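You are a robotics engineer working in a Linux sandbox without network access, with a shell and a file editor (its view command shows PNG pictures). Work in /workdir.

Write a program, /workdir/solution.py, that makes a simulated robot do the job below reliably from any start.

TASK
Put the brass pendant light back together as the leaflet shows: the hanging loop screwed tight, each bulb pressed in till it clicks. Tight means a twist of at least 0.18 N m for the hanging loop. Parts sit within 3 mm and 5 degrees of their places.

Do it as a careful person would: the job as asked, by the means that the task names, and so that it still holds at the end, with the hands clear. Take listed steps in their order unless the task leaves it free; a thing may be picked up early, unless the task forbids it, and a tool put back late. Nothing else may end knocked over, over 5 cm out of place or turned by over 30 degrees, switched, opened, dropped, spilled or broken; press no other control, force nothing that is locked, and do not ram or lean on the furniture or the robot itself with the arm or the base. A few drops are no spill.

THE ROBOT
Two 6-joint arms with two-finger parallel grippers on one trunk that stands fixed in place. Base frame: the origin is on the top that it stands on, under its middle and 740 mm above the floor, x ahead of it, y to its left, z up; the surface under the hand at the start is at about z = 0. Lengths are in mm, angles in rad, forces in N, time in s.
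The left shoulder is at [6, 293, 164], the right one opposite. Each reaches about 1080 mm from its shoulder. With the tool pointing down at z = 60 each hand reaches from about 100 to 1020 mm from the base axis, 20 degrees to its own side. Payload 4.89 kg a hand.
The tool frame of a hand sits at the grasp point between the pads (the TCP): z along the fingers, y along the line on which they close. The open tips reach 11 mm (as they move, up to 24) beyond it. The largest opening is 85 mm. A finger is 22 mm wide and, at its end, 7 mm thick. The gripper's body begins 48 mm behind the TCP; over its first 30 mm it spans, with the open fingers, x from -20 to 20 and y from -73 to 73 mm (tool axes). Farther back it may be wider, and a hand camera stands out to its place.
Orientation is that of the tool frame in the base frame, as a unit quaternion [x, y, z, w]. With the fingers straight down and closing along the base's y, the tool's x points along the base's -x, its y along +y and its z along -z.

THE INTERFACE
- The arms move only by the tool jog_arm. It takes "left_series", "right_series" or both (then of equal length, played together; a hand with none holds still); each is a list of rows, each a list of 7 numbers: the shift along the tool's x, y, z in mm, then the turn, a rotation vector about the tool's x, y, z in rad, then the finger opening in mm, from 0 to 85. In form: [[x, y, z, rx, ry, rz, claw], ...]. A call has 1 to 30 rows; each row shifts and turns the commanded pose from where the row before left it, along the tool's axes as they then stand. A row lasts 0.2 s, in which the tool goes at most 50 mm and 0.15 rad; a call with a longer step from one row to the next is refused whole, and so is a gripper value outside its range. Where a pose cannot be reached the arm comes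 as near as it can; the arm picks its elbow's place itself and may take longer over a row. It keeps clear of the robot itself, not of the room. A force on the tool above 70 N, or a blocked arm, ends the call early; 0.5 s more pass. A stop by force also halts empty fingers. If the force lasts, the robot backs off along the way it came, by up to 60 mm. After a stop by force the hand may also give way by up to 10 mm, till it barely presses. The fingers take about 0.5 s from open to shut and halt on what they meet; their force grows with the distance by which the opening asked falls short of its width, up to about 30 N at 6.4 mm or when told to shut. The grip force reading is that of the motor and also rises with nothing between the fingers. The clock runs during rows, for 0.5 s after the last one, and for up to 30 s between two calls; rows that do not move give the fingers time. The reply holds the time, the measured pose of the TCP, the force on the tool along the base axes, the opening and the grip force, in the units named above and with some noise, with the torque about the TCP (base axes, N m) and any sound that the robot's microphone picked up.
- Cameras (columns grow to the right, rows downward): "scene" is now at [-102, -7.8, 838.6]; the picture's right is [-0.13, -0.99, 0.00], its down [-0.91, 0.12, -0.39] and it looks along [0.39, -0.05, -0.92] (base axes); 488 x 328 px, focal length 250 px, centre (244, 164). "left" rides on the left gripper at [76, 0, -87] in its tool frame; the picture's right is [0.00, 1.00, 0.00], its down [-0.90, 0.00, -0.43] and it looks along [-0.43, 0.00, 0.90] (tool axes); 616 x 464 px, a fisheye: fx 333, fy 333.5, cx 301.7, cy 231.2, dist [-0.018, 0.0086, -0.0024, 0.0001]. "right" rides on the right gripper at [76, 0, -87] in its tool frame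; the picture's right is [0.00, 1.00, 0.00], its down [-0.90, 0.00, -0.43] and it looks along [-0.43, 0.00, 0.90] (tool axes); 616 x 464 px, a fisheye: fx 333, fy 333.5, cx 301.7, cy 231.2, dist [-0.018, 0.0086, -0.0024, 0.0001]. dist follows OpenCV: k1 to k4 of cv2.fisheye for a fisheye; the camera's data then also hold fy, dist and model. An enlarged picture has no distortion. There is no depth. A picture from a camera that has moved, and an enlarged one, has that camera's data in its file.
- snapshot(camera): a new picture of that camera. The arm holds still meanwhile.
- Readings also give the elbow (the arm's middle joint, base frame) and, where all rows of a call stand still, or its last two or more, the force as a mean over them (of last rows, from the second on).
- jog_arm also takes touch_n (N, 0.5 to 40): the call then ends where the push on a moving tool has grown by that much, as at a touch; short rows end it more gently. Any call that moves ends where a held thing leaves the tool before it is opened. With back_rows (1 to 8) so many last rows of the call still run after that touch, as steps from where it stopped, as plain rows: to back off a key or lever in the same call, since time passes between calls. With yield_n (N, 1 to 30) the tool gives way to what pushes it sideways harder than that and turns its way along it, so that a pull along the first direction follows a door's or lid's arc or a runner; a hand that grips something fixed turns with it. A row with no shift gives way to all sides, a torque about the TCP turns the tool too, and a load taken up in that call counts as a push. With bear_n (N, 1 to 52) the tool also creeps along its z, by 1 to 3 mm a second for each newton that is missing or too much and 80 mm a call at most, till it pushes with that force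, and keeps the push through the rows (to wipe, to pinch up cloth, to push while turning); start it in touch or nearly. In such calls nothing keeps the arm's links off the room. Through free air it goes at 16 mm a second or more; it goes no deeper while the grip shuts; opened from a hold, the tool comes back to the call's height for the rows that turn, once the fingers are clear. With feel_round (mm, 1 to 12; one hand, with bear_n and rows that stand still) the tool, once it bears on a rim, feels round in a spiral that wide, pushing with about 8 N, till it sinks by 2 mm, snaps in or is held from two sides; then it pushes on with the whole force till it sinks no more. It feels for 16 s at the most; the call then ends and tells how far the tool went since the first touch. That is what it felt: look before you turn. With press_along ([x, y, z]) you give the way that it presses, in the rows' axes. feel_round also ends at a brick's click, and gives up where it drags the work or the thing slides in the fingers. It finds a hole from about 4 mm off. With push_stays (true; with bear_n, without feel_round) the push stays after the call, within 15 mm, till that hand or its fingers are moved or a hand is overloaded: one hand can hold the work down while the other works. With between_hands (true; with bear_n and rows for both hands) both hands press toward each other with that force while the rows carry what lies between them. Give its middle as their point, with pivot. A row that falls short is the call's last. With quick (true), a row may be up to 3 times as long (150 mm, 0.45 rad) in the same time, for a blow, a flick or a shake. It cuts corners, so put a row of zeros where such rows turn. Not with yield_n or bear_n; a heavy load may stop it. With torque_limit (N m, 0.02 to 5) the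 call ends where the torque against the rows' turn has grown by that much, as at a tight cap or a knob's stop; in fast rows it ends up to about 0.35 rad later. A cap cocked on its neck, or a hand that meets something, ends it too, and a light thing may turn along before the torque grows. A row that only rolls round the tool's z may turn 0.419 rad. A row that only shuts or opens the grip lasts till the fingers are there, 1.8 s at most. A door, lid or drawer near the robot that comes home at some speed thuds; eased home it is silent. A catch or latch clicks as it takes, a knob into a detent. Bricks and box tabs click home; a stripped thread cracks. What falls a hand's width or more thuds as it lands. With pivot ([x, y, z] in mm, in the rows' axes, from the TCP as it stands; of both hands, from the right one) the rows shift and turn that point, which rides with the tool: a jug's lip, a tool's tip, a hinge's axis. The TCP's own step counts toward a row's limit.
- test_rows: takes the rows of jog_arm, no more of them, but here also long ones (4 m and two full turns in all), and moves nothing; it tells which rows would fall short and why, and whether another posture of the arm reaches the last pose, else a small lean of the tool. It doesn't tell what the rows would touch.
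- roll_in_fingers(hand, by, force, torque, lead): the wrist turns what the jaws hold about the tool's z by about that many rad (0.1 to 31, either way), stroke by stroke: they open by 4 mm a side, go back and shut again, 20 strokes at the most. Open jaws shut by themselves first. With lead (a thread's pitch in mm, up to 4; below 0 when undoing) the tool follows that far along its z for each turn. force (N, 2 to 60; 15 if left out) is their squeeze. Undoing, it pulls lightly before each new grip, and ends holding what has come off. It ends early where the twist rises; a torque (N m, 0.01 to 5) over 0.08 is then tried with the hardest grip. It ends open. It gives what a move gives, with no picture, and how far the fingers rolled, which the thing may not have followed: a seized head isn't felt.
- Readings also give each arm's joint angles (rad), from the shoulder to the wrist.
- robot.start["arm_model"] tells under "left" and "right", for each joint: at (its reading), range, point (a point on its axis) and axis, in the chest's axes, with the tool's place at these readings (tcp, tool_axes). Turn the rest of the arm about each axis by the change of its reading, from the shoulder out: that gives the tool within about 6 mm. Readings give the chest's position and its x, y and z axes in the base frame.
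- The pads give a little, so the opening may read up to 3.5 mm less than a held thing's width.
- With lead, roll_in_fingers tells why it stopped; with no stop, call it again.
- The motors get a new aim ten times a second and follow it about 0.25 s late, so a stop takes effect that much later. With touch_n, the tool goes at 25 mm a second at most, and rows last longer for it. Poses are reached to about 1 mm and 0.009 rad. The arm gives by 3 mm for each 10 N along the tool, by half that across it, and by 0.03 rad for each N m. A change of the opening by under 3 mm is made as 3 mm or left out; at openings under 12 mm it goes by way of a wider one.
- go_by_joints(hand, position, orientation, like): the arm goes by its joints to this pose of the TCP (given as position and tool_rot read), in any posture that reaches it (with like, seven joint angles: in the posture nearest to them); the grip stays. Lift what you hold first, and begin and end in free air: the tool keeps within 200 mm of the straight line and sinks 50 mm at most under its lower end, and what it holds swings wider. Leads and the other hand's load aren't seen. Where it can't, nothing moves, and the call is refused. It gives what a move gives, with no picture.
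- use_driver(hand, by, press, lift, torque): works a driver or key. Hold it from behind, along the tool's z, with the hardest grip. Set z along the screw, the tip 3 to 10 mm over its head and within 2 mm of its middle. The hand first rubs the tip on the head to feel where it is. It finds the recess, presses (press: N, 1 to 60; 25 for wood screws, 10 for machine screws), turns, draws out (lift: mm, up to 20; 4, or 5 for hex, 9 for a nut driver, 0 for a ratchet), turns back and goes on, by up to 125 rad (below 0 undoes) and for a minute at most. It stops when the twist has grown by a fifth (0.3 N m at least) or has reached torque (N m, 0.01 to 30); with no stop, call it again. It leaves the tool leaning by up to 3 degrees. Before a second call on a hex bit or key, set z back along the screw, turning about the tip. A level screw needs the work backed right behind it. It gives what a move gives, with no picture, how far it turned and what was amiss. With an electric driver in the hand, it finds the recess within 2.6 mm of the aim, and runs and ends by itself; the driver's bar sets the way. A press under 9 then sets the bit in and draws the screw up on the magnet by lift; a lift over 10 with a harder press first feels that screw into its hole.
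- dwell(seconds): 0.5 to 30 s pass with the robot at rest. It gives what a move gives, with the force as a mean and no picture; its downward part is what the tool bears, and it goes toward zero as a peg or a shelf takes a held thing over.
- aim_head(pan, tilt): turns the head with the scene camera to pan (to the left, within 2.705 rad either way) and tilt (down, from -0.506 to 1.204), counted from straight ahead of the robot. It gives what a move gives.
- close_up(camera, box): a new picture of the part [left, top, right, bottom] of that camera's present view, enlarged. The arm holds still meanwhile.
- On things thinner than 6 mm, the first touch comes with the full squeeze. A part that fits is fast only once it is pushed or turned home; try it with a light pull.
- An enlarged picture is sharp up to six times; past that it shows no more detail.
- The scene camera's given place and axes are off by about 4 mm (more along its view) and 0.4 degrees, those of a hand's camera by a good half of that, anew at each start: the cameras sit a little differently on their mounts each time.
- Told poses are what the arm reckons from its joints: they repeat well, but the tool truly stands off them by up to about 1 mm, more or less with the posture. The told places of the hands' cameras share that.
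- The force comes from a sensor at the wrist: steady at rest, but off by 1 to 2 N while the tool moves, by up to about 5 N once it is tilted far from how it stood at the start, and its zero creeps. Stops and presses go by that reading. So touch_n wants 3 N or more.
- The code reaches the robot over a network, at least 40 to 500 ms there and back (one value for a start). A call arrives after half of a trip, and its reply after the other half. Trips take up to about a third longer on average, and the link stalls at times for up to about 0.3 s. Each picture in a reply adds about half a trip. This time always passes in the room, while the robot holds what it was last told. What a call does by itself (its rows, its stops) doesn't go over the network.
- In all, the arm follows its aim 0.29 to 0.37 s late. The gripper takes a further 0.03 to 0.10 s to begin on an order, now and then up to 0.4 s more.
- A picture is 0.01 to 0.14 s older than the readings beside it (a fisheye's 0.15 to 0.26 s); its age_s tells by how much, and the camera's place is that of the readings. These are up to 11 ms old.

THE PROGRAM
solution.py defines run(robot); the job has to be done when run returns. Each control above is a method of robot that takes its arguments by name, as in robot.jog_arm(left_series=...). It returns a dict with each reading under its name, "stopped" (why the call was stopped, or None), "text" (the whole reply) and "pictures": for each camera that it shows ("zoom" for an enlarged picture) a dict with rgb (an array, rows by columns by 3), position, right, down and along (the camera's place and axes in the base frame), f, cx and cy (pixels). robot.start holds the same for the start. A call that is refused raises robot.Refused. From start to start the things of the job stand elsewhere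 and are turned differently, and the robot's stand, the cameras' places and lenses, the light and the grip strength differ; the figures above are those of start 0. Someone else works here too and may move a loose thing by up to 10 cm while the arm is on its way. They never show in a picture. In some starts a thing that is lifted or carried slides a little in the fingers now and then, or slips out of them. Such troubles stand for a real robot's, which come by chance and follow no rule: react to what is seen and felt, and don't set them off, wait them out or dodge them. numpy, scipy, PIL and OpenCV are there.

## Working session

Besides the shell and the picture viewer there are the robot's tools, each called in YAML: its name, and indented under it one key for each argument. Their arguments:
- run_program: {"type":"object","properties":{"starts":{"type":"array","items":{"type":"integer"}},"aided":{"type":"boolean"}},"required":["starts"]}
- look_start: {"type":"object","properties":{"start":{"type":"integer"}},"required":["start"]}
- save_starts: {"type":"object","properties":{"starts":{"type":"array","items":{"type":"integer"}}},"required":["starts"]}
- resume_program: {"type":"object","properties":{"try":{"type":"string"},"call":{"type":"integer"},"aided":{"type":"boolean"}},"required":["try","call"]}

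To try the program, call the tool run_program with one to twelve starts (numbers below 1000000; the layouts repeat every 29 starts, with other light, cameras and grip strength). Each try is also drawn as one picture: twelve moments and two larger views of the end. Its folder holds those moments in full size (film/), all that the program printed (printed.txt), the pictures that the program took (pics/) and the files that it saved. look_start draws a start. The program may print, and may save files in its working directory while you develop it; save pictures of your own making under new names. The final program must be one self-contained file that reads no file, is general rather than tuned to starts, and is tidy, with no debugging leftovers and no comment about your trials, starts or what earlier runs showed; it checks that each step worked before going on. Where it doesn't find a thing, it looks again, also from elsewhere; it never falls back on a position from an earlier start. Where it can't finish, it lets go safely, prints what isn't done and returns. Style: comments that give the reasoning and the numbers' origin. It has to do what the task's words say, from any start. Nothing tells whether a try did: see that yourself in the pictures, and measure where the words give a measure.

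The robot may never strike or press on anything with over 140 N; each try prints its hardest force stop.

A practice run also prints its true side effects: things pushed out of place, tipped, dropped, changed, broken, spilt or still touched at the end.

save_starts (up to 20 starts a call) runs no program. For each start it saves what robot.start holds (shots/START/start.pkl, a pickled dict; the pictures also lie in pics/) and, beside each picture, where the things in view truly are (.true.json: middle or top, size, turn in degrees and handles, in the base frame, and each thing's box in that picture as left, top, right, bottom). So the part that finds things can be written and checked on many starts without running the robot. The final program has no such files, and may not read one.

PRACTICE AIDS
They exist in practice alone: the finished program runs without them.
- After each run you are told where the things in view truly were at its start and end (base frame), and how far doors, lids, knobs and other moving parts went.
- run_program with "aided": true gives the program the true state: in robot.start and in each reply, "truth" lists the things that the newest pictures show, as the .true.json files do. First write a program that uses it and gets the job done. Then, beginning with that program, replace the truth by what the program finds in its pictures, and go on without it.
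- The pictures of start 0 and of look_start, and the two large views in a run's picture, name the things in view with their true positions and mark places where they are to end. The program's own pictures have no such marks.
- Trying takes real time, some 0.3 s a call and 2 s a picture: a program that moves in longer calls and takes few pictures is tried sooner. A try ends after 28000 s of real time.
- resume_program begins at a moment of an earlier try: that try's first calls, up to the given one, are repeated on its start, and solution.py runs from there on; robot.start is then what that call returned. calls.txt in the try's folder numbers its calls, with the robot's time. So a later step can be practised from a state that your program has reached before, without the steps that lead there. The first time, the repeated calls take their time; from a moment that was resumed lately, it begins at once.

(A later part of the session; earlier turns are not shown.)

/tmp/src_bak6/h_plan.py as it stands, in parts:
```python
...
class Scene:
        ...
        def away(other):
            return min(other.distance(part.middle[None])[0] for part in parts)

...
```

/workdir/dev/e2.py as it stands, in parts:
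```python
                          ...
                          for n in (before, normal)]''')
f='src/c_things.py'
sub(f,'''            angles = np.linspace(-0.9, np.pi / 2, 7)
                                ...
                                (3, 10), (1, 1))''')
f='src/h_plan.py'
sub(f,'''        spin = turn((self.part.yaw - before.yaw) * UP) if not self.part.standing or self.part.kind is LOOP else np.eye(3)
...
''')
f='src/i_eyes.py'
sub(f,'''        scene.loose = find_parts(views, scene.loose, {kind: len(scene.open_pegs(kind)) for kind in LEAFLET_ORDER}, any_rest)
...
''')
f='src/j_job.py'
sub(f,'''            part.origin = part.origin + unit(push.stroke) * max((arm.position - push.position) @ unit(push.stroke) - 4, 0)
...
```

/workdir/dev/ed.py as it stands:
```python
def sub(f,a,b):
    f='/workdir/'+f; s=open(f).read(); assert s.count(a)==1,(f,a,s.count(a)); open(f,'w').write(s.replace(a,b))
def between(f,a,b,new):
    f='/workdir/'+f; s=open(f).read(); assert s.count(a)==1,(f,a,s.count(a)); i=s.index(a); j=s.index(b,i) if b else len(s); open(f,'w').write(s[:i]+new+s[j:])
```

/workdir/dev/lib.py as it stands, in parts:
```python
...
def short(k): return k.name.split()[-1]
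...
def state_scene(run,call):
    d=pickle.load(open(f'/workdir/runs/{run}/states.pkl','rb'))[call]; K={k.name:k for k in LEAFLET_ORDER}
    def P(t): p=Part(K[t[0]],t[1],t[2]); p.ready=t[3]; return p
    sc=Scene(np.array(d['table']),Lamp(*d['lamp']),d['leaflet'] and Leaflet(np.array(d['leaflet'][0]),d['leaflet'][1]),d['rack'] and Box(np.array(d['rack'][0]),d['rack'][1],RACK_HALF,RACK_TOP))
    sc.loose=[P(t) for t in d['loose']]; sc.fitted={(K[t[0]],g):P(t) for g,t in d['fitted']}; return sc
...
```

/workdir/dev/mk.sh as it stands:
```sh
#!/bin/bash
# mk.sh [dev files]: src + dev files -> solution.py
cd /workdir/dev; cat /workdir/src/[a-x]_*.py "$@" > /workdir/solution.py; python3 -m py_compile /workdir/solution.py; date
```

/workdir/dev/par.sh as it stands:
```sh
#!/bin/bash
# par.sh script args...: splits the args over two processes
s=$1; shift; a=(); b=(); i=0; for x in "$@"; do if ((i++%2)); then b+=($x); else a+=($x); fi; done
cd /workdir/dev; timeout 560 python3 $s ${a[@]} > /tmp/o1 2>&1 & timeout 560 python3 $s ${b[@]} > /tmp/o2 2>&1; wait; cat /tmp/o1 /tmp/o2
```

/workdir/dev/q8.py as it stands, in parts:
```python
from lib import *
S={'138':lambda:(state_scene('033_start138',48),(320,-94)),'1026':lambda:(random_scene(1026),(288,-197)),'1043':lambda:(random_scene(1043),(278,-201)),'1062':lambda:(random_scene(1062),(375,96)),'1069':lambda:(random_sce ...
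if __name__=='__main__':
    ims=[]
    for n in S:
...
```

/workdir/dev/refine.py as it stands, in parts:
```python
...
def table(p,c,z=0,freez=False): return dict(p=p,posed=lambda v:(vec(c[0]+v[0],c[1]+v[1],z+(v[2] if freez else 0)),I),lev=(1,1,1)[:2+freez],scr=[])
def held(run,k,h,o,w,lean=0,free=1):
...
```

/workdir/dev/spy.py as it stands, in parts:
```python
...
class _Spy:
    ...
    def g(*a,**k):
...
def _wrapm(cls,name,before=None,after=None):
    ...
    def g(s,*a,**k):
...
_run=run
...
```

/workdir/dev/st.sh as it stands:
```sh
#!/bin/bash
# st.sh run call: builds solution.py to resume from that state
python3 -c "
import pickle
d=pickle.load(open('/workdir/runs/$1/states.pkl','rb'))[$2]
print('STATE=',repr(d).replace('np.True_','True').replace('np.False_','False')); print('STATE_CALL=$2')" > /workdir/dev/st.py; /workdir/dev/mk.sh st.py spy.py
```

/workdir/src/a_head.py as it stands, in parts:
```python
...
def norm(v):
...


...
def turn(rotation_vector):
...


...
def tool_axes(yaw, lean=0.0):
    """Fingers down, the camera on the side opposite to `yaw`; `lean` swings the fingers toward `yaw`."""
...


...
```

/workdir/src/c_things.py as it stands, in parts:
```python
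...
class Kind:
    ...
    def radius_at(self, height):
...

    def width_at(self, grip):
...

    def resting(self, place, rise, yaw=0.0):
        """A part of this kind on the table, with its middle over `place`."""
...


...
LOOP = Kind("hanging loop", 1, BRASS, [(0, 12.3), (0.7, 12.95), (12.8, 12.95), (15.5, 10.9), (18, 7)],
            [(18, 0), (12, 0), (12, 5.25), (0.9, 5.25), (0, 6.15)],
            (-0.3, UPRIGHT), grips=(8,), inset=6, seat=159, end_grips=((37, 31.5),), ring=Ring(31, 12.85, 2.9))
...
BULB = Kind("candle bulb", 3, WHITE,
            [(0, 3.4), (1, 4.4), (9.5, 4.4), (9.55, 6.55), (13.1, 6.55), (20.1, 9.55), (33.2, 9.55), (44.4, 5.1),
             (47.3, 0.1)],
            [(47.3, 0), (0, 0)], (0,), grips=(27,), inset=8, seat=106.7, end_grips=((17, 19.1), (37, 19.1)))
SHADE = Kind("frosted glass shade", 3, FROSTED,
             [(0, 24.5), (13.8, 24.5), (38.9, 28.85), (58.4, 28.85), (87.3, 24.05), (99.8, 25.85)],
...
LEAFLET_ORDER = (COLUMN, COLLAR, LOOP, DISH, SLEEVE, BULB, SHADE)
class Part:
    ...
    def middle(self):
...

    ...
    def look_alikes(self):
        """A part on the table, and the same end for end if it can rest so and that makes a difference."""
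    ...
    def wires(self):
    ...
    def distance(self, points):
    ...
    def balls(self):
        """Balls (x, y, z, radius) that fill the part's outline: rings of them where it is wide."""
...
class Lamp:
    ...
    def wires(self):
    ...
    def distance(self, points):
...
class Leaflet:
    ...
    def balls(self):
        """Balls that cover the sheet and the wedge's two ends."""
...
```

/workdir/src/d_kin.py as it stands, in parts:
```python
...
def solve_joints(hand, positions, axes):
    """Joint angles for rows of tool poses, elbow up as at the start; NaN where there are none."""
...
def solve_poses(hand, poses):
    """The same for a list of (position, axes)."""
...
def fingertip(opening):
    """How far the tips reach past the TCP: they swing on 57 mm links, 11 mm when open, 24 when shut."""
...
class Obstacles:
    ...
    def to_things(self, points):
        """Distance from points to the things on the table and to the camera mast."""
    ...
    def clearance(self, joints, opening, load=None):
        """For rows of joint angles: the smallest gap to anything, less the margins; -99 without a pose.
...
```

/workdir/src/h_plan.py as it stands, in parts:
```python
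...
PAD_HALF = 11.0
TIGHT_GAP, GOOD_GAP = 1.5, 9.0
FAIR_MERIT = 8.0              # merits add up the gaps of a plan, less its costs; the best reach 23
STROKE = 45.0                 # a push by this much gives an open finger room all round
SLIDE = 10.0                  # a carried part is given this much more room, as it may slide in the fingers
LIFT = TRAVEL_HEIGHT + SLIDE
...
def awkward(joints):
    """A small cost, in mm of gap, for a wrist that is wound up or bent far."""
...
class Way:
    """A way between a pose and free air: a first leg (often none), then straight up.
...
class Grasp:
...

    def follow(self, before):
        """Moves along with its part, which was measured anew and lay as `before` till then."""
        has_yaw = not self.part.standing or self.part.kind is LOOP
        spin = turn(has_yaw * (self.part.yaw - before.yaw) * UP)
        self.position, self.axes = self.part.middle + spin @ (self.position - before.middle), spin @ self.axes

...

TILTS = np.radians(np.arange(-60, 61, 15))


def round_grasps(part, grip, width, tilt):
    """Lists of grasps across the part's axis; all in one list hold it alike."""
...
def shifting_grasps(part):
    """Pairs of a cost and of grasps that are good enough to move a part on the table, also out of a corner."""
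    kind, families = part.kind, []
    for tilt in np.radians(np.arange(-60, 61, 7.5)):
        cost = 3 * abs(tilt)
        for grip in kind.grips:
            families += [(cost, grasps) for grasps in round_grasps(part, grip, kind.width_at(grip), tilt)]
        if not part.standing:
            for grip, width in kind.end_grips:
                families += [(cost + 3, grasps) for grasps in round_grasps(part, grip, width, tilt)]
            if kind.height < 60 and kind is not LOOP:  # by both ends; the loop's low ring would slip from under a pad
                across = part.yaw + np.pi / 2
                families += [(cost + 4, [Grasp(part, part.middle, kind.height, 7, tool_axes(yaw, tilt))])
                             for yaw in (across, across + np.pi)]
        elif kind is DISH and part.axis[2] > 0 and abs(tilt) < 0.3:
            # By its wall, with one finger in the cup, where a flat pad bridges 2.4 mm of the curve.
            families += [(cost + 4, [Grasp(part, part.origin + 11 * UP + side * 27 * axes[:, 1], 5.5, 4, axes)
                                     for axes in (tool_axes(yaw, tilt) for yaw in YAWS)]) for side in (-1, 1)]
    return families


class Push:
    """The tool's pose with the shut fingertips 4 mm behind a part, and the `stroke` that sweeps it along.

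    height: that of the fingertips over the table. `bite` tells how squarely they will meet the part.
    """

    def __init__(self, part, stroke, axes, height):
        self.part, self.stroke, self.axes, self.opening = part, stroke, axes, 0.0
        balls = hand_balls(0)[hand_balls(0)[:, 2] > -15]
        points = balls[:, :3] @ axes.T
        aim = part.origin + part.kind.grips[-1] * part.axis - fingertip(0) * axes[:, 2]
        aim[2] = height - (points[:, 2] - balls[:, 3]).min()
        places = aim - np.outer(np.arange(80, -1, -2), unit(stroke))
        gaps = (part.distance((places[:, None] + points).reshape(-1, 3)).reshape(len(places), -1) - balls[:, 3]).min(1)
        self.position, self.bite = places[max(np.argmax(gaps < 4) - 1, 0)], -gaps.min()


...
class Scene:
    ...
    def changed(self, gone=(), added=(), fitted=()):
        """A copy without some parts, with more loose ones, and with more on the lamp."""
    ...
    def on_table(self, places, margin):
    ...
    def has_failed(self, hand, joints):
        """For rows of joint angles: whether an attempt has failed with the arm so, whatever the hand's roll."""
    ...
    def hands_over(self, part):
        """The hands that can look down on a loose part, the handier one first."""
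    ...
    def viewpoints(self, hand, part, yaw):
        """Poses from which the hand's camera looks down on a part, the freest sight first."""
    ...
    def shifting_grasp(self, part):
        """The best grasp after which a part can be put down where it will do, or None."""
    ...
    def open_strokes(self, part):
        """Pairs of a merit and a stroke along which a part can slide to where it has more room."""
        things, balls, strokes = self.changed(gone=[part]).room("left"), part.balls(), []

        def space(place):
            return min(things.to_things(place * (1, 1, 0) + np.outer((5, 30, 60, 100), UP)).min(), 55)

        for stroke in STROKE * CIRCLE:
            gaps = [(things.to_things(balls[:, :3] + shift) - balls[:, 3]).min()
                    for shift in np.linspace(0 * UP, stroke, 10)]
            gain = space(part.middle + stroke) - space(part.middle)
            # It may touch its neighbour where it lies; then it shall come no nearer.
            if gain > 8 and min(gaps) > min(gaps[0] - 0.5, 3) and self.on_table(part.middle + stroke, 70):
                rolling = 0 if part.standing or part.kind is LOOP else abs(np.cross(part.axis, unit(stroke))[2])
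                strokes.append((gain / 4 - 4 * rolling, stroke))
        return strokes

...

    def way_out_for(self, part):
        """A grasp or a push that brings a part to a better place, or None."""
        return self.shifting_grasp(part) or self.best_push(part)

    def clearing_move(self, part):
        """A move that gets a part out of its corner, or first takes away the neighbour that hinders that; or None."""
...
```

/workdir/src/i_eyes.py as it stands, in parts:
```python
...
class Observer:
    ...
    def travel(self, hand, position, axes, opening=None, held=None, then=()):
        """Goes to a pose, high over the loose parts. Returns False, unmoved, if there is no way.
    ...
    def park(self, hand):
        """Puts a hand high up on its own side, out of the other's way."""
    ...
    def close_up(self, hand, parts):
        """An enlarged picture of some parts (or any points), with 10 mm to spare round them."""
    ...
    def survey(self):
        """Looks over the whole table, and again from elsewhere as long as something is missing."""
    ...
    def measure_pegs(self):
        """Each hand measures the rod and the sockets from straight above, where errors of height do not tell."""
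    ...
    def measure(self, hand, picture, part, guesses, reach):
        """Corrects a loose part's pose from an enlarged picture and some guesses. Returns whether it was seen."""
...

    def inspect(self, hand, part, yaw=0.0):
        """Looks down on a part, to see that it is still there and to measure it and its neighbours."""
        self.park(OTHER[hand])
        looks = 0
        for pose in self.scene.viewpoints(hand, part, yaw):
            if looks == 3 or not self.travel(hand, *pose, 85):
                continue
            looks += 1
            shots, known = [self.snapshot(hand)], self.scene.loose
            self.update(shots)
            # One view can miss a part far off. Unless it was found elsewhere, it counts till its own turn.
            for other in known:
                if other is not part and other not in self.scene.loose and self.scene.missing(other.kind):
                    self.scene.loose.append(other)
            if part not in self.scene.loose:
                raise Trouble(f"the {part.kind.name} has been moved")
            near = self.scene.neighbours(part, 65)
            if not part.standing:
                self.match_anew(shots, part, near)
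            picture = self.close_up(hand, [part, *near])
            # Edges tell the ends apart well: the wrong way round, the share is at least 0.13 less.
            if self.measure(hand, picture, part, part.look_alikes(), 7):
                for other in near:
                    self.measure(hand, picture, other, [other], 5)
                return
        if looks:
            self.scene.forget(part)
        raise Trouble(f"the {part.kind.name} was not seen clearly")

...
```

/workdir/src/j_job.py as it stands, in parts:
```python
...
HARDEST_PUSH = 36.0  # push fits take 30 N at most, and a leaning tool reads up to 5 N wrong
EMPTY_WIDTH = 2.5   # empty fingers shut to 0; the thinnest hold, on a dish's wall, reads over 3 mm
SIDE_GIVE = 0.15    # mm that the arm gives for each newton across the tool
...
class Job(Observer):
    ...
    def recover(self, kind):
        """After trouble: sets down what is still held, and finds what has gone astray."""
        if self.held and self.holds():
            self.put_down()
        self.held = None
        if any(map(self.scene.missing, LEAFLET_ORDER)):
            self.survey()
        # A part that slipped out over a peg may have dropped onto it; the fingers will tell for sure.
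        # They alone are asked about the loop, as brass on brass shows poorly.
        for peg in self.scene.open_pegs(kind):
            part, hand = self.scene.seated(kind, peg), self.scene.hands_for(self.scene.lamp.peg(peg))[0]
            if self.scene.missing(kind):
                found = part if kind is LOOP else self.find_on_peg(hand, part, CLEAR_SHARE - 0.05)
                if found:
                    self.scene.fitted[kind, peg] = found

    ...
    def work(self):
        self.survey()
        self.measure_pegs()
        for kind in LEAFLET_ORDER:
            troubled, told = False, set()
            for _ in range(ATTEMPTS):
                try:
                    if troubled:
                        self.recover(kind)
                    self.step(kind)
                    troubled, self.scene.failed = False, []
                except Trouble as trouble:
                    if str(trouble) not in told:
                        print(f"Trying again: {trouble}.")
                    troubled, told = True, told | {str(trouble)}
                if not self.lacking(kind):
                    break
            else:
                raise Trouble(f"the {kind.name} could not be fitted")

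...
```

```bash
cd /workdir/dev; cp -r ../src /tmp/src_bak8; grep -n "SHIFT\|PUSH" ../runs/021_start22/log.txt | cut -c1-200; python3 - <<'E'
from ed import *
f='src/h_plan.py'
sub(f,"STROKE = 45.0                 # a push by this much gives an open finger room all round\n",
"STROKES = (45, 75)            # a push gives an open finger room all round; the long one leads past the plate's corner\n")
between(f,"        for stroke in STROKE * CIRCLE:","    def way_out_for",'''        for direction in CIRCLE:
            rolling = 0 if part.standing or part.kind is LOOP else abs(np.cross(part.axis, direction)[2])
            for stroke in np.outer(STROKES, direction):
                gaps = [(things.to_things(balls[:, :3] + shift) - balls[:, 3]).min()
                        for shift in np.linspace(0 * UP, stroke, 12)]
                gain = space(part.middle + stroke) - space(part.middle)
                # It may touch its neighbour where it lies; then it shall come no nearer.
                if gain > 8 and min(gaps) > min(gaps[0] - 1, 3) and self.on_table(part.middle + stroke, 70):
                    strokes.append((gain / 4 - 4 * rolling - norm(stroke) / 10, stroke))
                    break
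        return strokes

    def best_push(self, part):
        """The best push for a part that the fingers cannot get round, or None."""
        options = []
        for (merit, stroke), quarter, tilt, roll, height in itertools.product(
                self.open_strokes(part), range(4), TILTS[1:-1], ROLLS, (2, PLATE_TOP + 2.5)):
            axes = tool_axes(np.arctan2(stroke[1], stroke[0]) + quarter * np.pi / 2, tilt) @ turn(vec(roll, 0, 0))
            push = Push(part, stroke, axes, height)
            if push.bite > 6:
                options.append((merit - 2 * abs(tilt) - 3 * abs(roll) - height / 5, push))
        ranked = []
        for hand in self.hands_over(part) if options else ():
            room = self.changed(gone=[part]).room(hand)
            starts = solve_poses(hand, [(push.position, push.axes) for _, push in options])
            free = (room.clearance(starts, 0) >= TIGHT_GAP) & ~self.has_failed(hand, starts)
            for merit, push in itertools.compress(options, free):
                joints = solve_joints(hand, np.linspace(push.position, push.position + push.stroke, 9), push.axes)
                gap = room.clearance(joints, 0).min()
                if gap >= TIGHT_GAP:
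                    ranked.append((merit + min(gap, GOOD_GAP) - awkward(joints[0]), hand, push))
        for _, hand, push in sorted(ranked, key=lambda option: -option[0])[:20]:
            push.hand, push.way_in = hand, Way(self.room(hand), push.position, push.axes, 0)
            if push.way_in.gap >= TIGHT_GAP:
                return push
        return None

''')
sub(f,"TILTS = np.radians(np.arange(-60, 61, 15))\n","TILTS = np.radians(np.arange(-60, 61, 15))  # the hand's lean about the line on which the fingers close\nROLLS = (0, -0.3, 0.3, -0.6, 0.6)           # its lean across that\n")
E
sed -n '/def open_strokes/,/def way_out_for/p' ../src/h_plan.py | head -14; cat > q10.py <<'E'
from q8 import *
import resource
for n in sys.argv[1:]:
    sc,at=S[n](); p=min(sc.loose,key=lambda p:norm(p.middle[:2]-at)); t=time.time()
    st=sc.open_strokes(p); g=sc.best_push(p)
    print(n,[(round(np.degrees(np.arctan2(s[1],s[0]))),round(norm(s))) for m,s in st],f'{time.time()-t:.0f}s',resource.getrusage(0).ru_maxrss//1000,'MB')
    if g: print('  ',g.hand,g.position,g.stroke,g.axes[:,2],g.axes[:,1],g.bite,g.way_in.gap,g.way_in.corners)
E
./par.sh q10.py 138 22 1026 1043 1062 1069 1078
```

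```text
    def open_strokes(self, part):
        """Pairs of a merit and a stroke along which a part can slide to where it has more room."""
        things, balls, strokes = self.changed(gone=[part]).room("left"), part.balls(), []

        def space(place):
            return min(things.to_things(place * (1, 1, 0) + np.outer((5, 30, 60, 100), UP)).min(), 55)

        for direction in CIRCLE:
            rolling = 0 if part.standing or part.kind is LOOP else abs(np.cross(part.axis, direction)[2])
            for stroke in np.outer(STROKES, direction):
                gaps = [(things.to_things(balls[:, :3] + shift) - balls[:, 3]).min()
                        for shift in np.linspace(0 * UP, stroke, 12)]
                gain = space(part.middle + stroke) - space(part.middle)
                # It may touch its neighbour where it lies; then it shall come no nearer.
138 [(0, 75), (-135, 45), (-120, 45), (-105, 45), (-90, 45), (-75, 45), (-60, 45), (-45, 45), (-30, 45), (-15, 45)] 11s 257 MB
   left [ 287.3  -107.62   25.75] [75.  0.  0.] [-0.41  0.56 -0.71] [0.28 0.83 0.49] 12.100000381469727 4.017978668212891 [array([ 18.57, -25.41,  32.16]), array([ 18.57, -25.41, 114.25])]
1026 [(-30, 45), (-15, 45)] 5s 257 MB
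1062 [(0, 75)] 5s 257 MB
   right [365.41 103.42  41.71] [75.  0.  0.] [-0.   -0.5  -0.87] [-1.  0.  0.] 7.1000001430511475 4.5450584411621096 [array([0., 0., 0.]), array([ 0.  ,  0.  , 98.29])]
1078 [(0, 45), (15, 45), (-120, 75), (-105, 45), (-90, 45), (-75, 45), (-60, 45), (-45, 45), (-30, 45), (-15, 45)] 10s 258 MB
22 [(0, 45), (-135, 45), (-120, 45), (-105, 45), (-90, 45), (-75, 45), (-60, 45), (-45, 45), (-30, 45), (-15, 45)] 9s 258 MB
   left [ 290.3  -107.74   25.75] [45.  0.  0.] [-0.41  0.56 -0.71] [0.28 0.83 0.49] 12.100000381469727 2.9977950065150374 [array([0., 0., 0.]), array([  0.  ,   0.  , 114.25])]
1043 [(0, 45), (-120, 75), (-90, 45), (-45, 45), (-30, 45), (-15, 45)] 8s 258 MB
1069 [(0, 45), (150, 45), (165, 45), (180, 45), (-165, 45), (-150, 45), (-135, 45), (-90, 45), (-75, 45), (-60, 45), (-45, 45), (-30, 45), (-15, 45)] 17s 298 MB
```

```bash
cd /workdir/dev; cat > q11.py <<'E'
from q8 import *
for n in sys.argv[1:]:
    sc,at=S[n](); p=min(sc.loose,key=lambda p:norm(p.middle[:2]-at)); t=time.time()
    old=BULB.grips
    for a in (8,16,38):
        BULB.grips=(a,); g=sc.best_push(p); BULB.grips=old
        print(n,a,g and (g.hand,g.position,g.stroke,g.axes[:,2],g.axes[:,1],round(g.bite,1),round(g.way_in.gap,1)))
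E
./par.sh q11.py 1026 1043 1069 1078
cat > stop.py <<'E'

def _stopper(s,k):
    _S['steps']=_S.get('steps',0)+1
    if _S['steps']>MAX_STEPS: raise SystemExit
_wrapm(Job,'step',_stopper)
def experiment(robot):
    try: _run(robot)
    except SystemExit: pass
MAX_STEPS=4
E
./st.sh 033_start138 48; ./mk.sh st.py spy.py stop.py
```

```text
1026 8 None
1026 16 None
1026 38 None
1069 8 ('right', array([223.71, -74.3 ,  25.53]), array([ -0., -45.,   0.]), array([ 0.71, -0.  , -0.71]), array([0., 1., 0.]), np.float64(7.1), np.float64(3.2))
1069 16 None
1069 38 None
1043 8 None
1043 16 None
1043 38 None
1078 8 ('left', array([ 258.97, -144.72,   27.21]), array([43.47, 11.65,  0.  ]), array([-0.13,  0.48, -0.87]), array([0.97, 0.26, 0.  ]), np.float64(8.0), np.float64(4.1))
1078 16 ('left', array([ 253.53, -141.11,   27.21]), array([43.47, 11.65,  0.  ]), array([-0.13,  0.48, -0.87]), array([0.97, 0.26, 0.  ]), np.float64(10.1), np.float64(4.5))
1078 38 None
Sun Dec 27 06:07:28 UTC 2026
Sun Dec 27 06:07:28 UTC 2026
```

resume_program:
  try: "033_start138"
  call: 48

```text
start 138: the program ran to its end; ended at 253 s after 72 calls; force stops 0; side effects: none; picture: runs/036_start138/film.png
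truly, at the start (base frame, mm): amber glass dish middle [167.0, -113.0, 7.0], turned 125.0 degrees; candle sleeve middle [164.0, 180.0, 22.0], turned 139.0 degrees; frosted glass shade middle [518.0, -318.0, 50.0], turned -27.0 degrees; amber glass dish middle [283.0, 280.0, 7.0], turned 88.0 degrees; candle sleeve middle [325.0, 40.0, 22.0], turned -68.0 degrees; frosted glass shade middle [425.0, 48.0, 50.0], turned 168.0 degrees; amber glass dish middle [177.0, 334.0, 7.0], turned -109.0 degrees; candle sleeve middle [209.0, 70.0, 22.0], turned -117.0 degrees; frosted glass shade middle [469.0, -426.0, 50.0], turned -124.0 degrees; blue glass column middle [367.0, 182.0, 35.0], turned 171.0 degrees; brass collar middle [256.0, 156.0, 10.0], turned -120.0 degrees; candle bulb middle [323.0, -94.0, 9.0], turned -92.0 degrees; candle bulb middle [83.0, -208.0, 10.0], turned 122.0 degrees; candle bulb middle [368.0, -299.0, 10.0], turned -88.0 degrees; hanging loop middle [115.0, -274.0, 9.0], turned -97.0 degrees; leaflet middle [528.0, 332.0, 133.0], turned -92.0 degrees
truly, at the end (base frame, mm): amber glass dish middle [167.0, -113.0, 7.0], turned 125.0 degrees; candle sleeve middle [164.0, 180.0, 22.0], turned 139.0 degrees; frosted glass shade middle [518.0, -318.0, 50.0], turned -27.0 degrees; amber glass dish middle [283.0, 280.0, 7.0], turned 88.0 degrees; candle sleeve middle [325.0, 40.0, 22.0], turned -68.0 degrees; frosted glass shade middle [425.0, 48.0, 50.0], turned 168.0 degrees; amber glass dish middle [177.0, 334.0, 7.0], turned -109.0 degrees; candle sleeve middle [209.0, 70.0, 22.0], turned -117.0 degrees; frosted glass shade middle [469.0, -426.0, 50.0], turned -124.0 degrees; blue glass column middle [300.0, -30.0, 97.0], turned 141.0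 degrees; brass collar middle [256.0, 156.0, 10.0], turned -120.0 degrees; candle bulb middle [281.0, -98.0, 10.0], turned 135.0 degrees; candle bulb middle [83.0, -208.0, 10.0], turned 122.0 degrees; candle bulb middle [368.0, -299.0, 10.0], turned -88.0 degrees; hanging loop middle [115.0, -274.0, 9.0], turned -97.0 degrees; bulb rack middle [230.0, -285.0, 7.0], turned -90.0 degrees
Trying again: the fingers did not get hold of the candle bulb.
```

```bash
cd /workdir; cut -c1-260 runs/036_start138/log.txt; ls runs/036_start138 runs/036_start138/pics
```

```text
  48    0.0 STEP column
  48    0.0   plan PUSH bulb at [320.  -93.8   9.6] left from [ 287.3 -107.6   25.8] by [75.  0.  0.] z [-0.4  0.6 -0.7] bite 12.1 gap 4.0 (26s)
  52   93.9    rest bulb [322.6 -94.2   9.6] moved [0.6 0.4 0. ] yaw -2 (2) share 0.62 reach 7 
  52   93.9    rest bulb [321.2 -89.9   9.6] moved [-0.8  4.6  0. ] yaw 165 (-12) share 0.35 reach 7 
  52   93.9 STEP column
  52   93.9   plan PUSH bulb at [322.6 -94.2   9.6] left from [ 289.9 -107.9   25.8] by [75.  0.  0.] z [-0.4  0.6 -0.7] bite 12.1 gap 4.0 (12s)
  56  110.8    rest bulb [322.4 -94.1   9.6] moved [1.8 0.1 0. ] yaw -2 (-0) share 0.62 reach 7 
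  56  110.8    rest bulb [320.5 -90.1   9.6] moved [-0.1  4.1  0. ] yaw 164 (-14) share 0.37 reach 7 
  59  123.5       jog_ l {'touch_n': 5.0} at [ 289.6 -108.8   25. ] F [-0.2 -1.1  1.3] w 0.0 |  []
  60  126.5       jog_ l {'touch_n': 5.0} at [ 327.7 -108.6   25. ] F [ 0.8 -0.9  0.9] w 0.0 | stopped in row 12 (left hand): TOUCH; the  []
  65  133.4    rest bulb [350.  -89.9   9.6] moved [ 2.  -0.5  0. ] yaw -15 (1) share 0.65 reach 7 
  65  133.4    rest bulb [348.2 -89.4   9.6] moved [ 0.3 -0.1  0. ] yaw 165 (1) share 0.36 reach 7 
  65  133.4 STEP column
  65  133.4   plan bulb at [350.  -89.9   9.6] left SHIFT lean 38 tilt 53 w 19 gap 5.0 merit 6.3 (9s)
  69  146.9    rest bulb [349.9 -90.2   9.6] moved [ 1.9 -0.3  0. ] yaw -15 (-0) share 0.61 reach 7 
  69  146.9    rest bulb [348.2 -89.8   9.6] moved [0.2 0.1 0. ] yaw 164 (-1) share 0.37 reach 7 
  72  158.0       jog_ l {'touch_n': 5.0} at [373.7 -98.8  27.5] F [ 0.5 -1.   0.8] w 33.3 |  []
  73  158.0    rest bulb [350.1 -90.4   9.6] moved [ 0.2 -0.2  0. ] yaw -15 (0) share 0.60 reach 4 
  74  159.9       jog_ l {} at [373.7 -98.8  27.4] F [ 1.4 -0.7  0.5] w 0.0 | stopped in row 3 (left hand): the held thing left the tool; the commanded pose is now the  []
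  76  163.9 TROUBLE in reach : the fingers did not get hold of the candle bulb
  76  163.9 RECOVER
  76  163.9 SURVEY
  96  185.1   CHANGE gone [] new ['bulb[281. -94.  10.] r0.0 ']
  96  185.1   lamp [300.6 -29.4   0. ] -0.0 missing [] rack [ 229.6 -285.3    0. ] leaflet [430.5 331.2   0. ] (5s) ['shade[424.  48.]', 'shade[ 468. -426.]', 'shade[ 516. -319.]', 'column[366. 183.]', 'sleeve[325.  39.]', 'sleeve[209.  70.]', 'sleeve[164. 181
  96  185.1 STEP column
  96  185.1   plan column at [365.8 182.9  35. ] left fit lean 0 tilt 0 w 26 gap 7.1 merit 20.0 (21s)
 102  217.8    rest column [366.8 182.1  35. ] moved [ 0.9 -0.8  0. ] yaw 0 (0) share 0.82 reach 7 
 102  217.8    rest column [366.7 182.2  35. ] moved [ 0.9 -0.8  0. ] yaw 180 (0) share 0.39 reach 7 
 105  225.4       jog_ l {'touch_n': 5.0} at [367.  182.1  78.1] F [ 1.1  0.2 -0.3] w 40.6 |  []
 106  225.4    rest column [366.9 181.9  35. ] moved [ 0.2 -0.2  0. ] yaw 0 (0) share 0.77 reach 4 
 107  227.7   gripped w 25.6 (26.0) gap 7.1
 108  229.7       jog_ l {'touch_n': 12.0} at [366.5 182.  102.7] F [ 0.9 -0.2 -1.4] w 25.6 |  []
 112  235.2    held column moved [-0.1  0.  -0.1] lean -0.0 (0.0) share 0.77 
 114  238.6   lined up peg None yaw 315 gap 11.1 miss [ 0.7 -0.8]
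 115  245.4       jog_ l {'touch_n': 12.0} at [300.3 -30.4 146.2] F [ 0.5 -0.3 -1.5] w 25.6 |  []
 116  247.5       jog_ l {'touch_n': 12.0} at [300.3 -30.8 140.3] F [0.6 0.4 0.7] w 25.6 | stopped in row 6 (left hand): TOUCH; the c []
 116  247.5   lowered to [ 0.3 -1.2  0.2]
 120  252.1    seat column [0.  0.  2.3] share 0.49 
 120  252.1 FINAL []
 120  252.1 END cpu 90
runs/036_start138:
calls.txt
film
film.png
h0112.pkl
log.txt
o0052_rest.jpg
o0056_rest.jpg
o0065_rest.jpg
o0069_rest.jpg
o0073_rest.jpg
o0102_rest.jpg
o0106_rest.jpg
o0112_held.jpg
o0120_seat.jpg
pics
printed.txt
solution.py
states.pkl

runs/036_start138/pics:
058_zoom.json
058_zoom.png
062_left.json
062_left.png
063_zoom.json
063_zoom.png
067_left.json
067_left.png
068_zoom.json
068_zoom.png
079_left.json
079_left.png
080_zoom.json
080_zoom.png
084_left.json
084_left.png
085_zoom.json
085_zoom.png
090_zoom.json
090_zoom.png
097_left.json
097_left.png
100_left.json
100_left.png
103_left.json
103_left.png
109_right.json
109_right.png
112_right.json
112_right.png
115_right.json
115_right.png
121_left.json
121_left.png
122_zoom.json
122_zoom.png
127_zoom.json
127_zoom.png
133_zoom.json
133_zoom.png
143_zoom.json
143_zoom.png
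```

View /workdir/runs/036_start138/film.png

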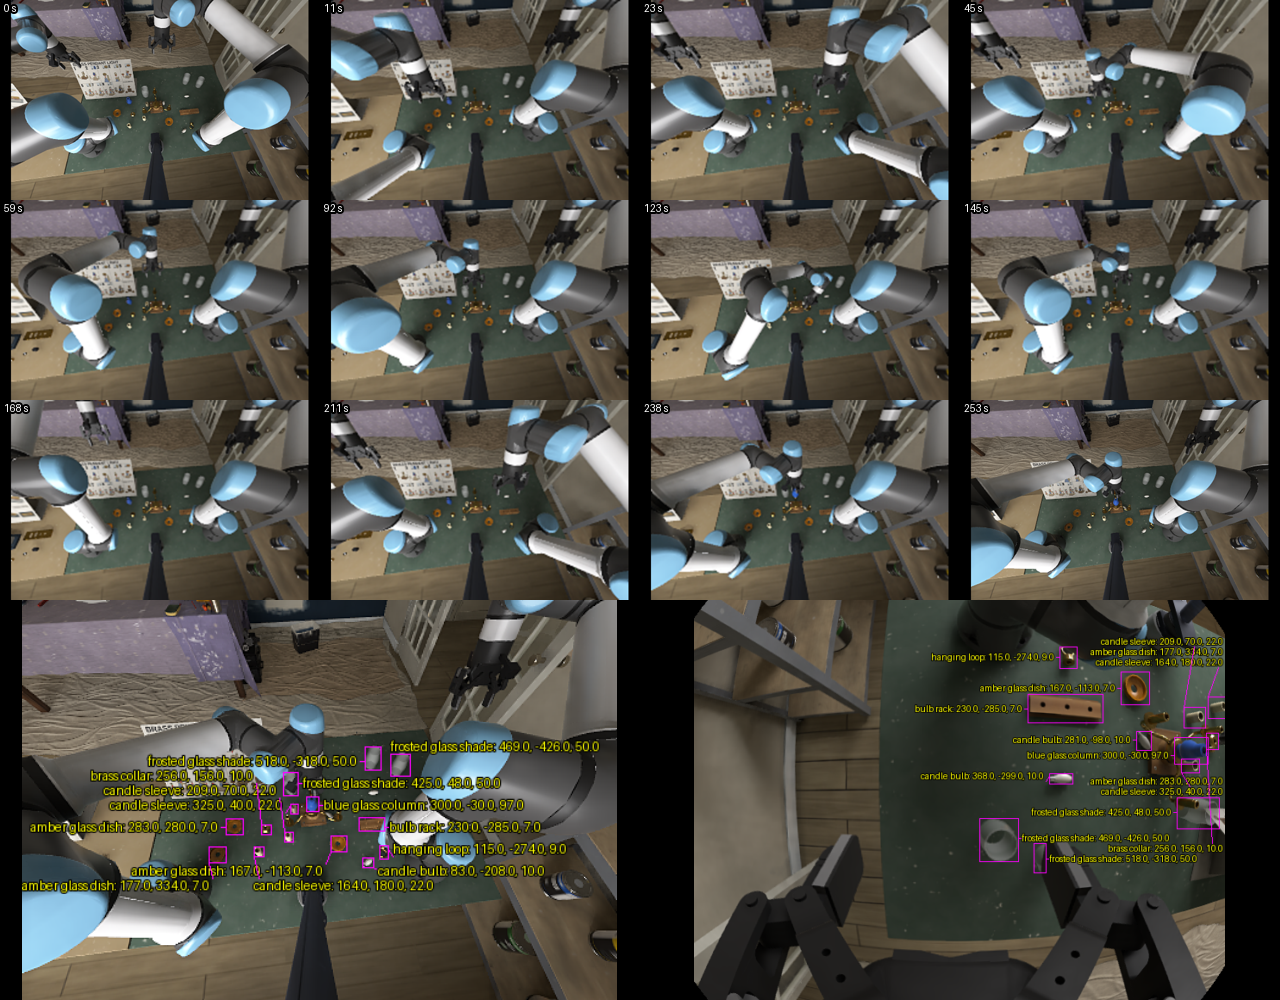

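```bash
cd /workdir/dev; python3 - <<'E'
from ed import *
f='src/h_plan.py'
sub(f,'''    def follow(self, before):''','''    def overlap(self):
        """Over how many mm the pads lie on the part where it has its full width."""
        heights = np.arange(self.held.kind.height)
        x, _, z = (self.held.origin + np.outer(heights, self.held.axis)).T
        wide = 2 * self.held.kind.radius_at(heights) > self.width - 1
        return (wide & (abs(x) < PAD_HALF) & (z < fingertip(self.width))).sum()

    def follow(self, before):''')
sub(f,'''            for grip, width in kind.end_grips:
                families += [(cost + 3, grasps) for grasps in round_grasps(part, grip, width, tilt)]
''','''            # Pads that squeeze only a tapering end would shoot the part away.
            families += [(cost + 3, [grasp for grasp in grasps if grasp.overlap() > 5])
                         for grip, width in kind.end_grips for grasps in round_grasps(part, grip, width, tilt)]
''')
sub(f,'''for side in (-1, 1)]
    return families
''','''for side in (-1, 1)]
    return [(cost, grasps) for cost, grasps in families if grasps]
''')
sub(f,'''    height: that of the fingertips over the table. `bite` tells how squarely they will meet the part.
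    """

    def __init__(self, part, stroke, axes, height):''','''    They aim at the place `along` the part's axis, `height` over the table. `bite` tells how squarely they meet it.
    """

    def __init__(self, part, stroke, axes, along, height):''')
sub(f,"aim = part.origin + part.kind.grips[-1] * part.axis -","aim = part.origin + along * part.axis -")
sub(f,'''    def best_push(self, part):
        """The best push for a part that the fingers cannot get round, or None."""''','''    def best_push(self, part, along):
        """The best push at this place along the axis of a part that the fingers cannot get round, or None."""''')
sub(f,"Push(part, stroke, axes, height)\n            if","Push(part, stroke, axes, along, height)\n            if")
sub(f,'''        return self.shifting_grasp(part) or self.best_push(part)
''','''        # A lying part whose middle is out of reach can still be swung out by one end.
        aims = [part.kind.grips[-1]] + ([] if part.standing else [8, part.kind.height - 8])
        return self.shifting_grasp(part) or next(filter(None, (self.best_push(part, along) for along in aims)), None)
''')
sub('src/c_things.py',"end_grips=((17, 19.1), (37, 19.1)))","\n            end_grips=[(grip, 19.1) for grip in (12, 17, 22, 32, 37, 42)])")
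sub('src/c_things.py',"seat=106.7, \n","seat=106.7,\n")
E
cat > q12.py <<'E'
from q8 import *
S['65']=lambda:(state_scene('036_start138',65),(350,-90)); S['96']=lambda:(state_scene('036_start138',96),(281,-94))
if sys.argv[1]=='ov':
    for k in (BULB,LOOP):
        p=k.resting(vec(300,0,0),k.rests[0],0)
        for grip,w in [(g,k.width_at(g)) for g in k.grips]+list(k.end_grips):
            print(short(k),grip,[[int(gs[0].overlap()) for gs in round_grasps(p,grip,w,t)][:1] for t in np.radians(np.arange(-60,61,7.5))])
    sys.argv.pop(1)
for n in sys.argv[1:]:
    sc,at=S[n](); p=min(sc.loose,key=lambda p:norm(p.middle[:2]-at)); t=time.time()
    g=sc.clearing_move(p)
    print(n,f'{time.time()-t:.0f}s',g and (type(g).__name__,short(g.part.kind),g.hand,g.position,g.axes[:,2],g.axes[:,1],round(float(g.way_in.gap),1),(g.stroke,g.bite) if isinstance(g,Push) else (g.width,g.overlap(),g.merit)))
E
./par.sh q12.py ov 65 96 138 1069 1078
```

```text
bulb 27 [[16], [16], [16], [16], [16], [16], [16], [16], [16], [16], [16], [16], [16], [16], [16], [16], [16]]
bulb 12 [[4], [2], [2], [2], [3], [5], [5], [5], [4], [5], [5], [5], [3], [2], [2], [2], [3]]
bulb 17 [[9], [7], [7], [7], [8], [10], [10], [10], [9], [10], [10], [10], [8], [7], [7], [7], [8]]
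bulb 22 [[14], [12], [12], [12], [13], [15], [15], [15], [14], [15], [15], [15], [13], [12], [12], [12], [13]]
bulb 32 [[12], [11], [11], [11], [12], [14], [14], [14], [13], [14], [14], [14], [12], [11], [11], [11], [13]]
bulb 37 [[7], [6], [6], [6], [7], [9], [9], [9], [8], [9], [9], [9], [7], [6], [6], [6], [8]]
bulb 42 [[2], [1], [1], [1], [2], [4], [4], [4], [3], [4], [4], [4], [2], [1], [1], [1], [3]]
loop 8 [[13], [13], [13], [13], [13], [13], [13], [13], [13], [13], [13], [13], [13], [13], [13], [13], [13]]
loop 37 [[5], [5], [2], [4], [5], [5], [5], [5], [5], [5], [5], [4], [4], [5], [5], [5], [5]]
96 50s None
1069 30s ('Push', 'bulb', 'right', array([223.71, -74.3 ,  25.53]), array([ 0.71, -0.  , -0.71]), array([0., 1., 0.]), 3.2, (array([ -0., -45.,   0.]), np.float64(7.1000001430511475)))
65 11s ('Grasp', 'bulb', 'left', array([360.71, -92.74,  26.41]), array([ 0.13, -0.03, -0.99]), array([0.26, 0.97, 0.  ]), 6.0, (19.1, np.int64(9), np.float64(5.50473330820069)))
138 12s ('Push', 'bulb', 'left', array([ 287.3 , -107.62,   25.75]), array([-0.41,  0.56, -0.71]), array([0.28, 0.83, 0.49]), 4.0, (array([75.,  0.,  0.]), np.float64(12.100000381469727)))
1078 19s ('Grasp', 'bulb', 'left', array([ 279.98, -119.29,   27.55]), array([-0.35,  0.15, -0.92]), array([0.39, 0.92, 0.  ]), 6.5, (np.float64(19.1), np.int64(16), np.float64(8.696940598494503)))
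```

```bash
cd /workdir/dev; python3 - <<'E'
from ed import *
sub('src/h_plan.py',"grasp.overlap() > 5","grasp.overlap() >= 5")
sub('src/c_things.py',"(12, 17, 22, 32, 37, 42)","(13, 17, 22, 32, 37, 40)")
sub('src/i_eyes.py','''    def inspect(self, hand, part, yaw=0.0):''','''    def measure_cornered(self):
        """Looks closely at what lies hard by the lamp, where a millimetre or two decide how it can be got out."""
        for part in self.scene.loose:
            cornered = self.scene.lamp.distance(part.wires().reshape(-1, 3)).min() < 12
            for hand in self.scene.hands_over(part)[:1] if cornered else ():
                self.park(OTHER[hand])
                if self.travel(hand, *self.scene.viewpoints(hand, part, 0)[0], 85):
                    self.measure(hand, self.close_up(hand, [part]), part, part.look_alikes(), 7)

    def inspect(self, hand, part, yaw=0.0):''')
sub('src/j_job.py','''        if any(map(self.scene.missing, LEAFLET_ORDER)):
            self.survey()
''','''        if any(map(self.scene.missing, LEAFLET_ORDER)):
            self.survey()
            self.measure_cornered()
''')
sub('src/j_job.py','''        self.measure_pegs()
''','''        self.measure_pegs()
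        self.measure_cornered()
''')
sub('src/j_job.py',"EMPTY_WIDTH = 2.5   # empty fingers shut to 0; the thinnest hold, on a dish's wall, reads over 3 mm","EMPTY_WIDTH = 2.5   # empty fingers shut to 0; the thinnest hold, on a dish's wall, reads about 6 mm")
E
sed -i 's/^MAX_STEPS=.*/MAX_STEPS=4/' stop.py; ./mk.sh st.py spy.py stop.py; sed -n '/^def find_parts/,/^def /p' ../src/g_find.py
```

```text
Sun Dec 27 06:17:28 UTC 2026
def find_parts(views, known, counts, any_rest):
    """Brings the list of loose parts up to date from these views; their pixels get covered.

    known:    the parts as last seen. They are kept unless their place is in sight and empty.
    counts:   how many of each kind lie on the table
    any_rest: whether things may have fallen and rest in other ways than the usual one
    """
    seen, unseen = [], []

    def accept(part):
        seen.append(part)
        for view in views:
            view.cover(part.wires())

    # Tall things go first, as they hide others.
    for part in sorted(known, key=lambda part: -part.middle[2]):
        score, sight = score_of(views, part)
        if score > 0.42:
            accept(part)
        elif sight < 0.6 or score > 0.25:
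            unseen.append(part)
            for view in views:
                view.cover(part.wires())
    for kinds in ((COLUMN,), (DISH,), (SHADE,), (SLEEVE,), (BULB,), (COLLAR, LOOP)):
        def wanted(kind):
            return counts[kind] - sum(part.kind is kind for part in seen)

        candidates = [match_part(views, kind, place, rise, np.arange(16) * np.pi / 8, 6 + 0.6 * kind.radius)
                      for kind in kinds if wanted(kind)
                      for rise in (kind.rests if any_rest else kind.rests[:1])
                      for place in patches_of(views, kind.colour, kind.resting(UP, rise).middle[2],
                                              kind.radius / 2, wanted(kind) + 3)]
        for score, part in sorted(candidates, key=lambda pair: -pair[0]):
            if wanted(part.kind) and score > 0.42 and score_of(views, part)[0] > 0.42:
                # If none is missing, this can only be one from out of sight that was moved, by 10 cm at most.
                alike = sorted((other for other in unseen if other.kind is part.kind),
                               key=lambda other: norm(other.middle - part.middle))
                if len(alike) == wanted(part.kind):
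                    if norm(alike[0].middle - part.middle) > 115:
                        continue
                    unseen.remove(alike[0])
                accept(part)
    return seen + unseen
```

resume_program:
  try: "033_start138"
  call: 48

```text
start 138: the program ran to its end; ended at 263 s after 86 calls; force stops 0; side effects: none; picture: runs/037_start138/film.png
truly, at the start (base frame, mm): amber glass dish middle [167.0, -113.0, 7.0], turned 125.0 degrees; candle sleeve middle [164.0, 180.0, 22.0], turned 139.0 degrees; frosted glass shade middle [518.0, -318.0, 50.0], turned -27.0 degrees; amber glass dish middle [283.0, 280.0, 7.0], turned 88.0 degrees; candle sleeve middle [325.0, 40.0, 22.0], turned -68.0 degrees; frosted glass shade middle [425.0, 48.0, 50.0], turned 168.0 degrees; amber glass dish middle [177.0, 334.0, 7.0], turned -109.0 degrees; candle sleeve middle [209.0, 70.0, 22.0], turned -117.0 degrees; frosted glass shade middle [469.0, -426.0, 50.0], turned -124.0 degrees; blue glass column middle [367.0, 182.0, 35.0], turned 171.0 degrees; brass collar middle [256.0, 156.0, 10.0], turned -120.0 degrees; candle bulb middle [323.0, -94.0, 9.0], turned -92.0 degrees; candle bulb middle [83.0, -208.0, 10.0], turned 122.0 degrees; candle bulb middle [368.0, -299.0, 10.0], turned -88.0 degrees; hanging loop middle [115.0, -274.0, 9.0], turned -97.0 degrees; leaflet middle [528.0, 332.0, 133.0], turned -92.0 degrees
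truly, at the end (base frame, mm): amber glass dish middle [167.0, -113.0, 7.0], turned 125.0 degrees; candle sleeve middle [164.0, 180.0, 22.0], turned 139.0 degrees; frosted glass shade middle [518.0, -318.0, 50.0], turned -27.0 degrees; amber glass dish middle [283.0, 280.0, 7.0], turned 88.0 degrees; candle sleeve middle [325.0, 40.0, 22.0], turned -68.0 degrees; frosted glass shade middle [425.0, 48.0, 50.0], turned 168.0 degrees; amber glass dish middle [177.0, 334.0, 7.0], turned -109.0 degrees; candle sleeve middle [209.0, 70.0, 22.0], turned -117.0 degrees; frosted glass shade middle [469.0, -426.0, 50.0], turned -124.0 degrees; blue glass column middle [300.0, -29.0, 97.0], turned 139.0 degrees; brass collar middle [300.0, -30.0, 142.0], turned -135.0 degrees; candle bulb middle [83.0, -208.0, 10.0], turned 122.0 degrees; candle bulb middle [368.0, -299.0, 10.0], turned -88.0 degrees; hanging loop middle [419.0, -543.0, 9.0], turned 66.0 degrees; bulb rack middle [230.0, -285.0, 7.0], turned -90.0 degrees; leaflet middle [528.0, 332.0, 133.0], turned -92.0 degrees
```

```bash
cd /workdir; cut -c1-220 runs/037_start138/log.txt | grep -v "rest .*share 0.3"
```

```text
  51   68.8    rest sleeve [325.5  40.7  22.3] moved [0.2 1.3 0. ] yaw 0 (0) share 0.85 reach 7 
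  56   77.9    rest bulb [323.8 -93.4   9.6] moved [3.8 0.4 0. ] yaw -2 (1) share 0.74 reach 7 
  56   77.9 STEP column
  56   77.9   plan PUSH bulb at [323.8 -93.4   9.6] left from [ 291.1 -107.1   25.8] by [45.  0.  0.] z [-0.4  0.6 -0.7] bite 12.1 gap 3.2 (19s)
  62  107.8    rest bulb [322.4 -94.3   9.6] moved [0.6 0.3 0. ] yaw -2 (0) share 0.64 reach 7 
  65  120.4       jog_ l {'touch_n': 5.0} at [ 312.6 -105.6   25.3] F [-0.1 -0.7  1.3] w 0.0 |  []
  66  122.5       jog_ l {'touch_n': 5.0} at [ 334.7 -105.6   25.8] F [-0.6  0.1  1.2] w 0.0 |  []
  71  129.0    rest bulb [363.3 -99.5   9.6] moved [1.4 0.8 0. ] yaw -18 (-2) share 0.60 reach 7 
  71  129.0    rest bulb [ 369.2 -101.5    9.6] moved [ 7.4 -1.2  0. ] yaw 162 (-2) share 0.41 reach 7 
  71  129.0 STEP column
  71  129.0   plan column at [365.8 182.9  35. ] left fit lean 0 tilt 0 w 26 gap 7.1 merit 23.0 (2s)
  75  136.4    rest column [367.  182.2  35. ] moved [ 1.2 -0.7  0. ] yaw 0 (0) share 0.80 reach 7 
  78  144.1       jog_ l {'touch_n': 5.0} at [366.7 181.8  78.3] F [ 0.6  0.1 -0.5] w 40.0 |  []
  79  144.1    rest column [366.9 182.1  35. ] moved [-0.1 -0.1  0. ] yaw 0 (0) share 0.77 reach 4 
  80  146.5   gripped w 25.6 (26.0) gap 7.1
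  81  148.4       jog_ l {'touch_n': 12.0} at [366.2 181.9 102.8] F [ 0.5  0.  -1.9] w 25.6 |  []
  85  154.0    held column moved [0.1 0.  0.1] lean -0.2 (0.0) share 0.72 
  86  156.7   lined up peg None yaw 315 gap 11.1 miss [-0.1 -0.3]
  87  163.4       jog_ l {'touch_n': 12.0} at [299.9 -29.5 147. ] F [ 0.4 -4.6 -0.3] w 25.6 |  []
  88  165.3       jog_ l {'touch_n': 12.0} at [299.9 -29.6 140.4] F [-0.6 -2.4 10.1] w 25.6 |  []
  88  165.3   lowered to [-0.2 -0.3  0.1]
  92  170.3    seat column [0.  0.  0.3] share 0.79 
  92  170.3 STEP collar
  92  170.3   plan collar at [256. 156.  10.] left fit lean 0 tilt 0 w 36 gap 7.1 merit 23.0 (1s)
  96  175.5    rest collar [256.3 156.2  10. ] moved [0.3 0.2 0. ] yaw 0 (0) share 0.78 reach 7 
  99  184.4       jog_ l {'touch_n': 5.0} at [256.  156.4  26.1] F [ 0.9 -0.3  0.4] w 49.9 |  []
 100  184.4    rest collar [256.2 156.1  10. ] moved [-0.1 -0.1  0. ] yaw 0 (0) share 0.71 reach 4 
 101  186.7   gripped w 34.9 (36.0) gap 7.1
 102  188.7       jog_ l {'touch_n': 12.0} at [255.7 156.4  50.8] F [ 0.4 -0.3 -1.1] w 34.9 |  []
 106  193.4    held collar moved [-0.  0. -0.] lean 0.1 (0.0) share 0.64 
 107  196.2   lined up peg None yaw 315 gap 11.0 miss [ 0.2 -0.1]
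 108  200.8       jog_ l {'touch_n': 12.0} at [300.2 -29.9 158. ] F [ 0.8 -0.8  1.4] w 34.9 | stopped in row 18 (left hand): TOUCH; the  []
 108  200.8   lowered to [ 0.3 -0.6 -0.1]
 112  205.4    seat collar [0.  0.  1.2] share 0.69 
 112  205.4 STEP loop
 112  205.4   plan loop at [ 114.8 -272.1    9.2] right SHIFT lean 115 tilt 18 w 26 gap 5.4 merit 8.4 (3s)
 118  217.8    rest loop [ 115.3 -272.8    9.2] moved [-0.7 -0.1  0. ] yaw 173 (-4) share 0.54 reach 7 
 118  217.8    rest bulb [  82.9 -206.7    9.6] moved [1.9 2.3 0. ] yaw -58 (4) share 0.69 reach 5 
 121  231.6       jog_ r {'touch_n': 5.0} at [ 134.3 -269.9   31.5] F [-0.4  0.8  0.9] w 39.7 |  []
 122  231.6    rest loop [ 115.3 -273.6    9.2] moved [ 0.  -0.8  0. ] yaw 174 (1) share 0.42 reach 4 
 123  234.0   gripped w 25.9 (25.9) gap 5.4
 124  236.0       jog_ r {'touch_n': 12.0} at [ 133.8 -270.    56.2] F [-0.1  1.1 -0.9] w 25.9 |  []
 125  237.5   put_down
 126  237.5    held loop moved [-0.2  0.  -0.3] lean 114.7 (0.0) share 0.54 
 130  256.3       jog_ r {'touch_n': 5.0} at [ 405.4 -530.7   34. ] F [-0.6  0.7  2.4] w 25.9 |  []
 131  257.6       jog_ r {'touch_n': 5.0} at [ 404.8 -530.6   32.1] F [-0.2 -0.1  0.2] w 25.9 | stopped in row 3 (right hand): TOUCH; the  []
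 134  262.6   laid [ 420.  -540.     9.2] rise -0.30
 134  262.6 FINAL []
 134  262.6 END cpu 51
```

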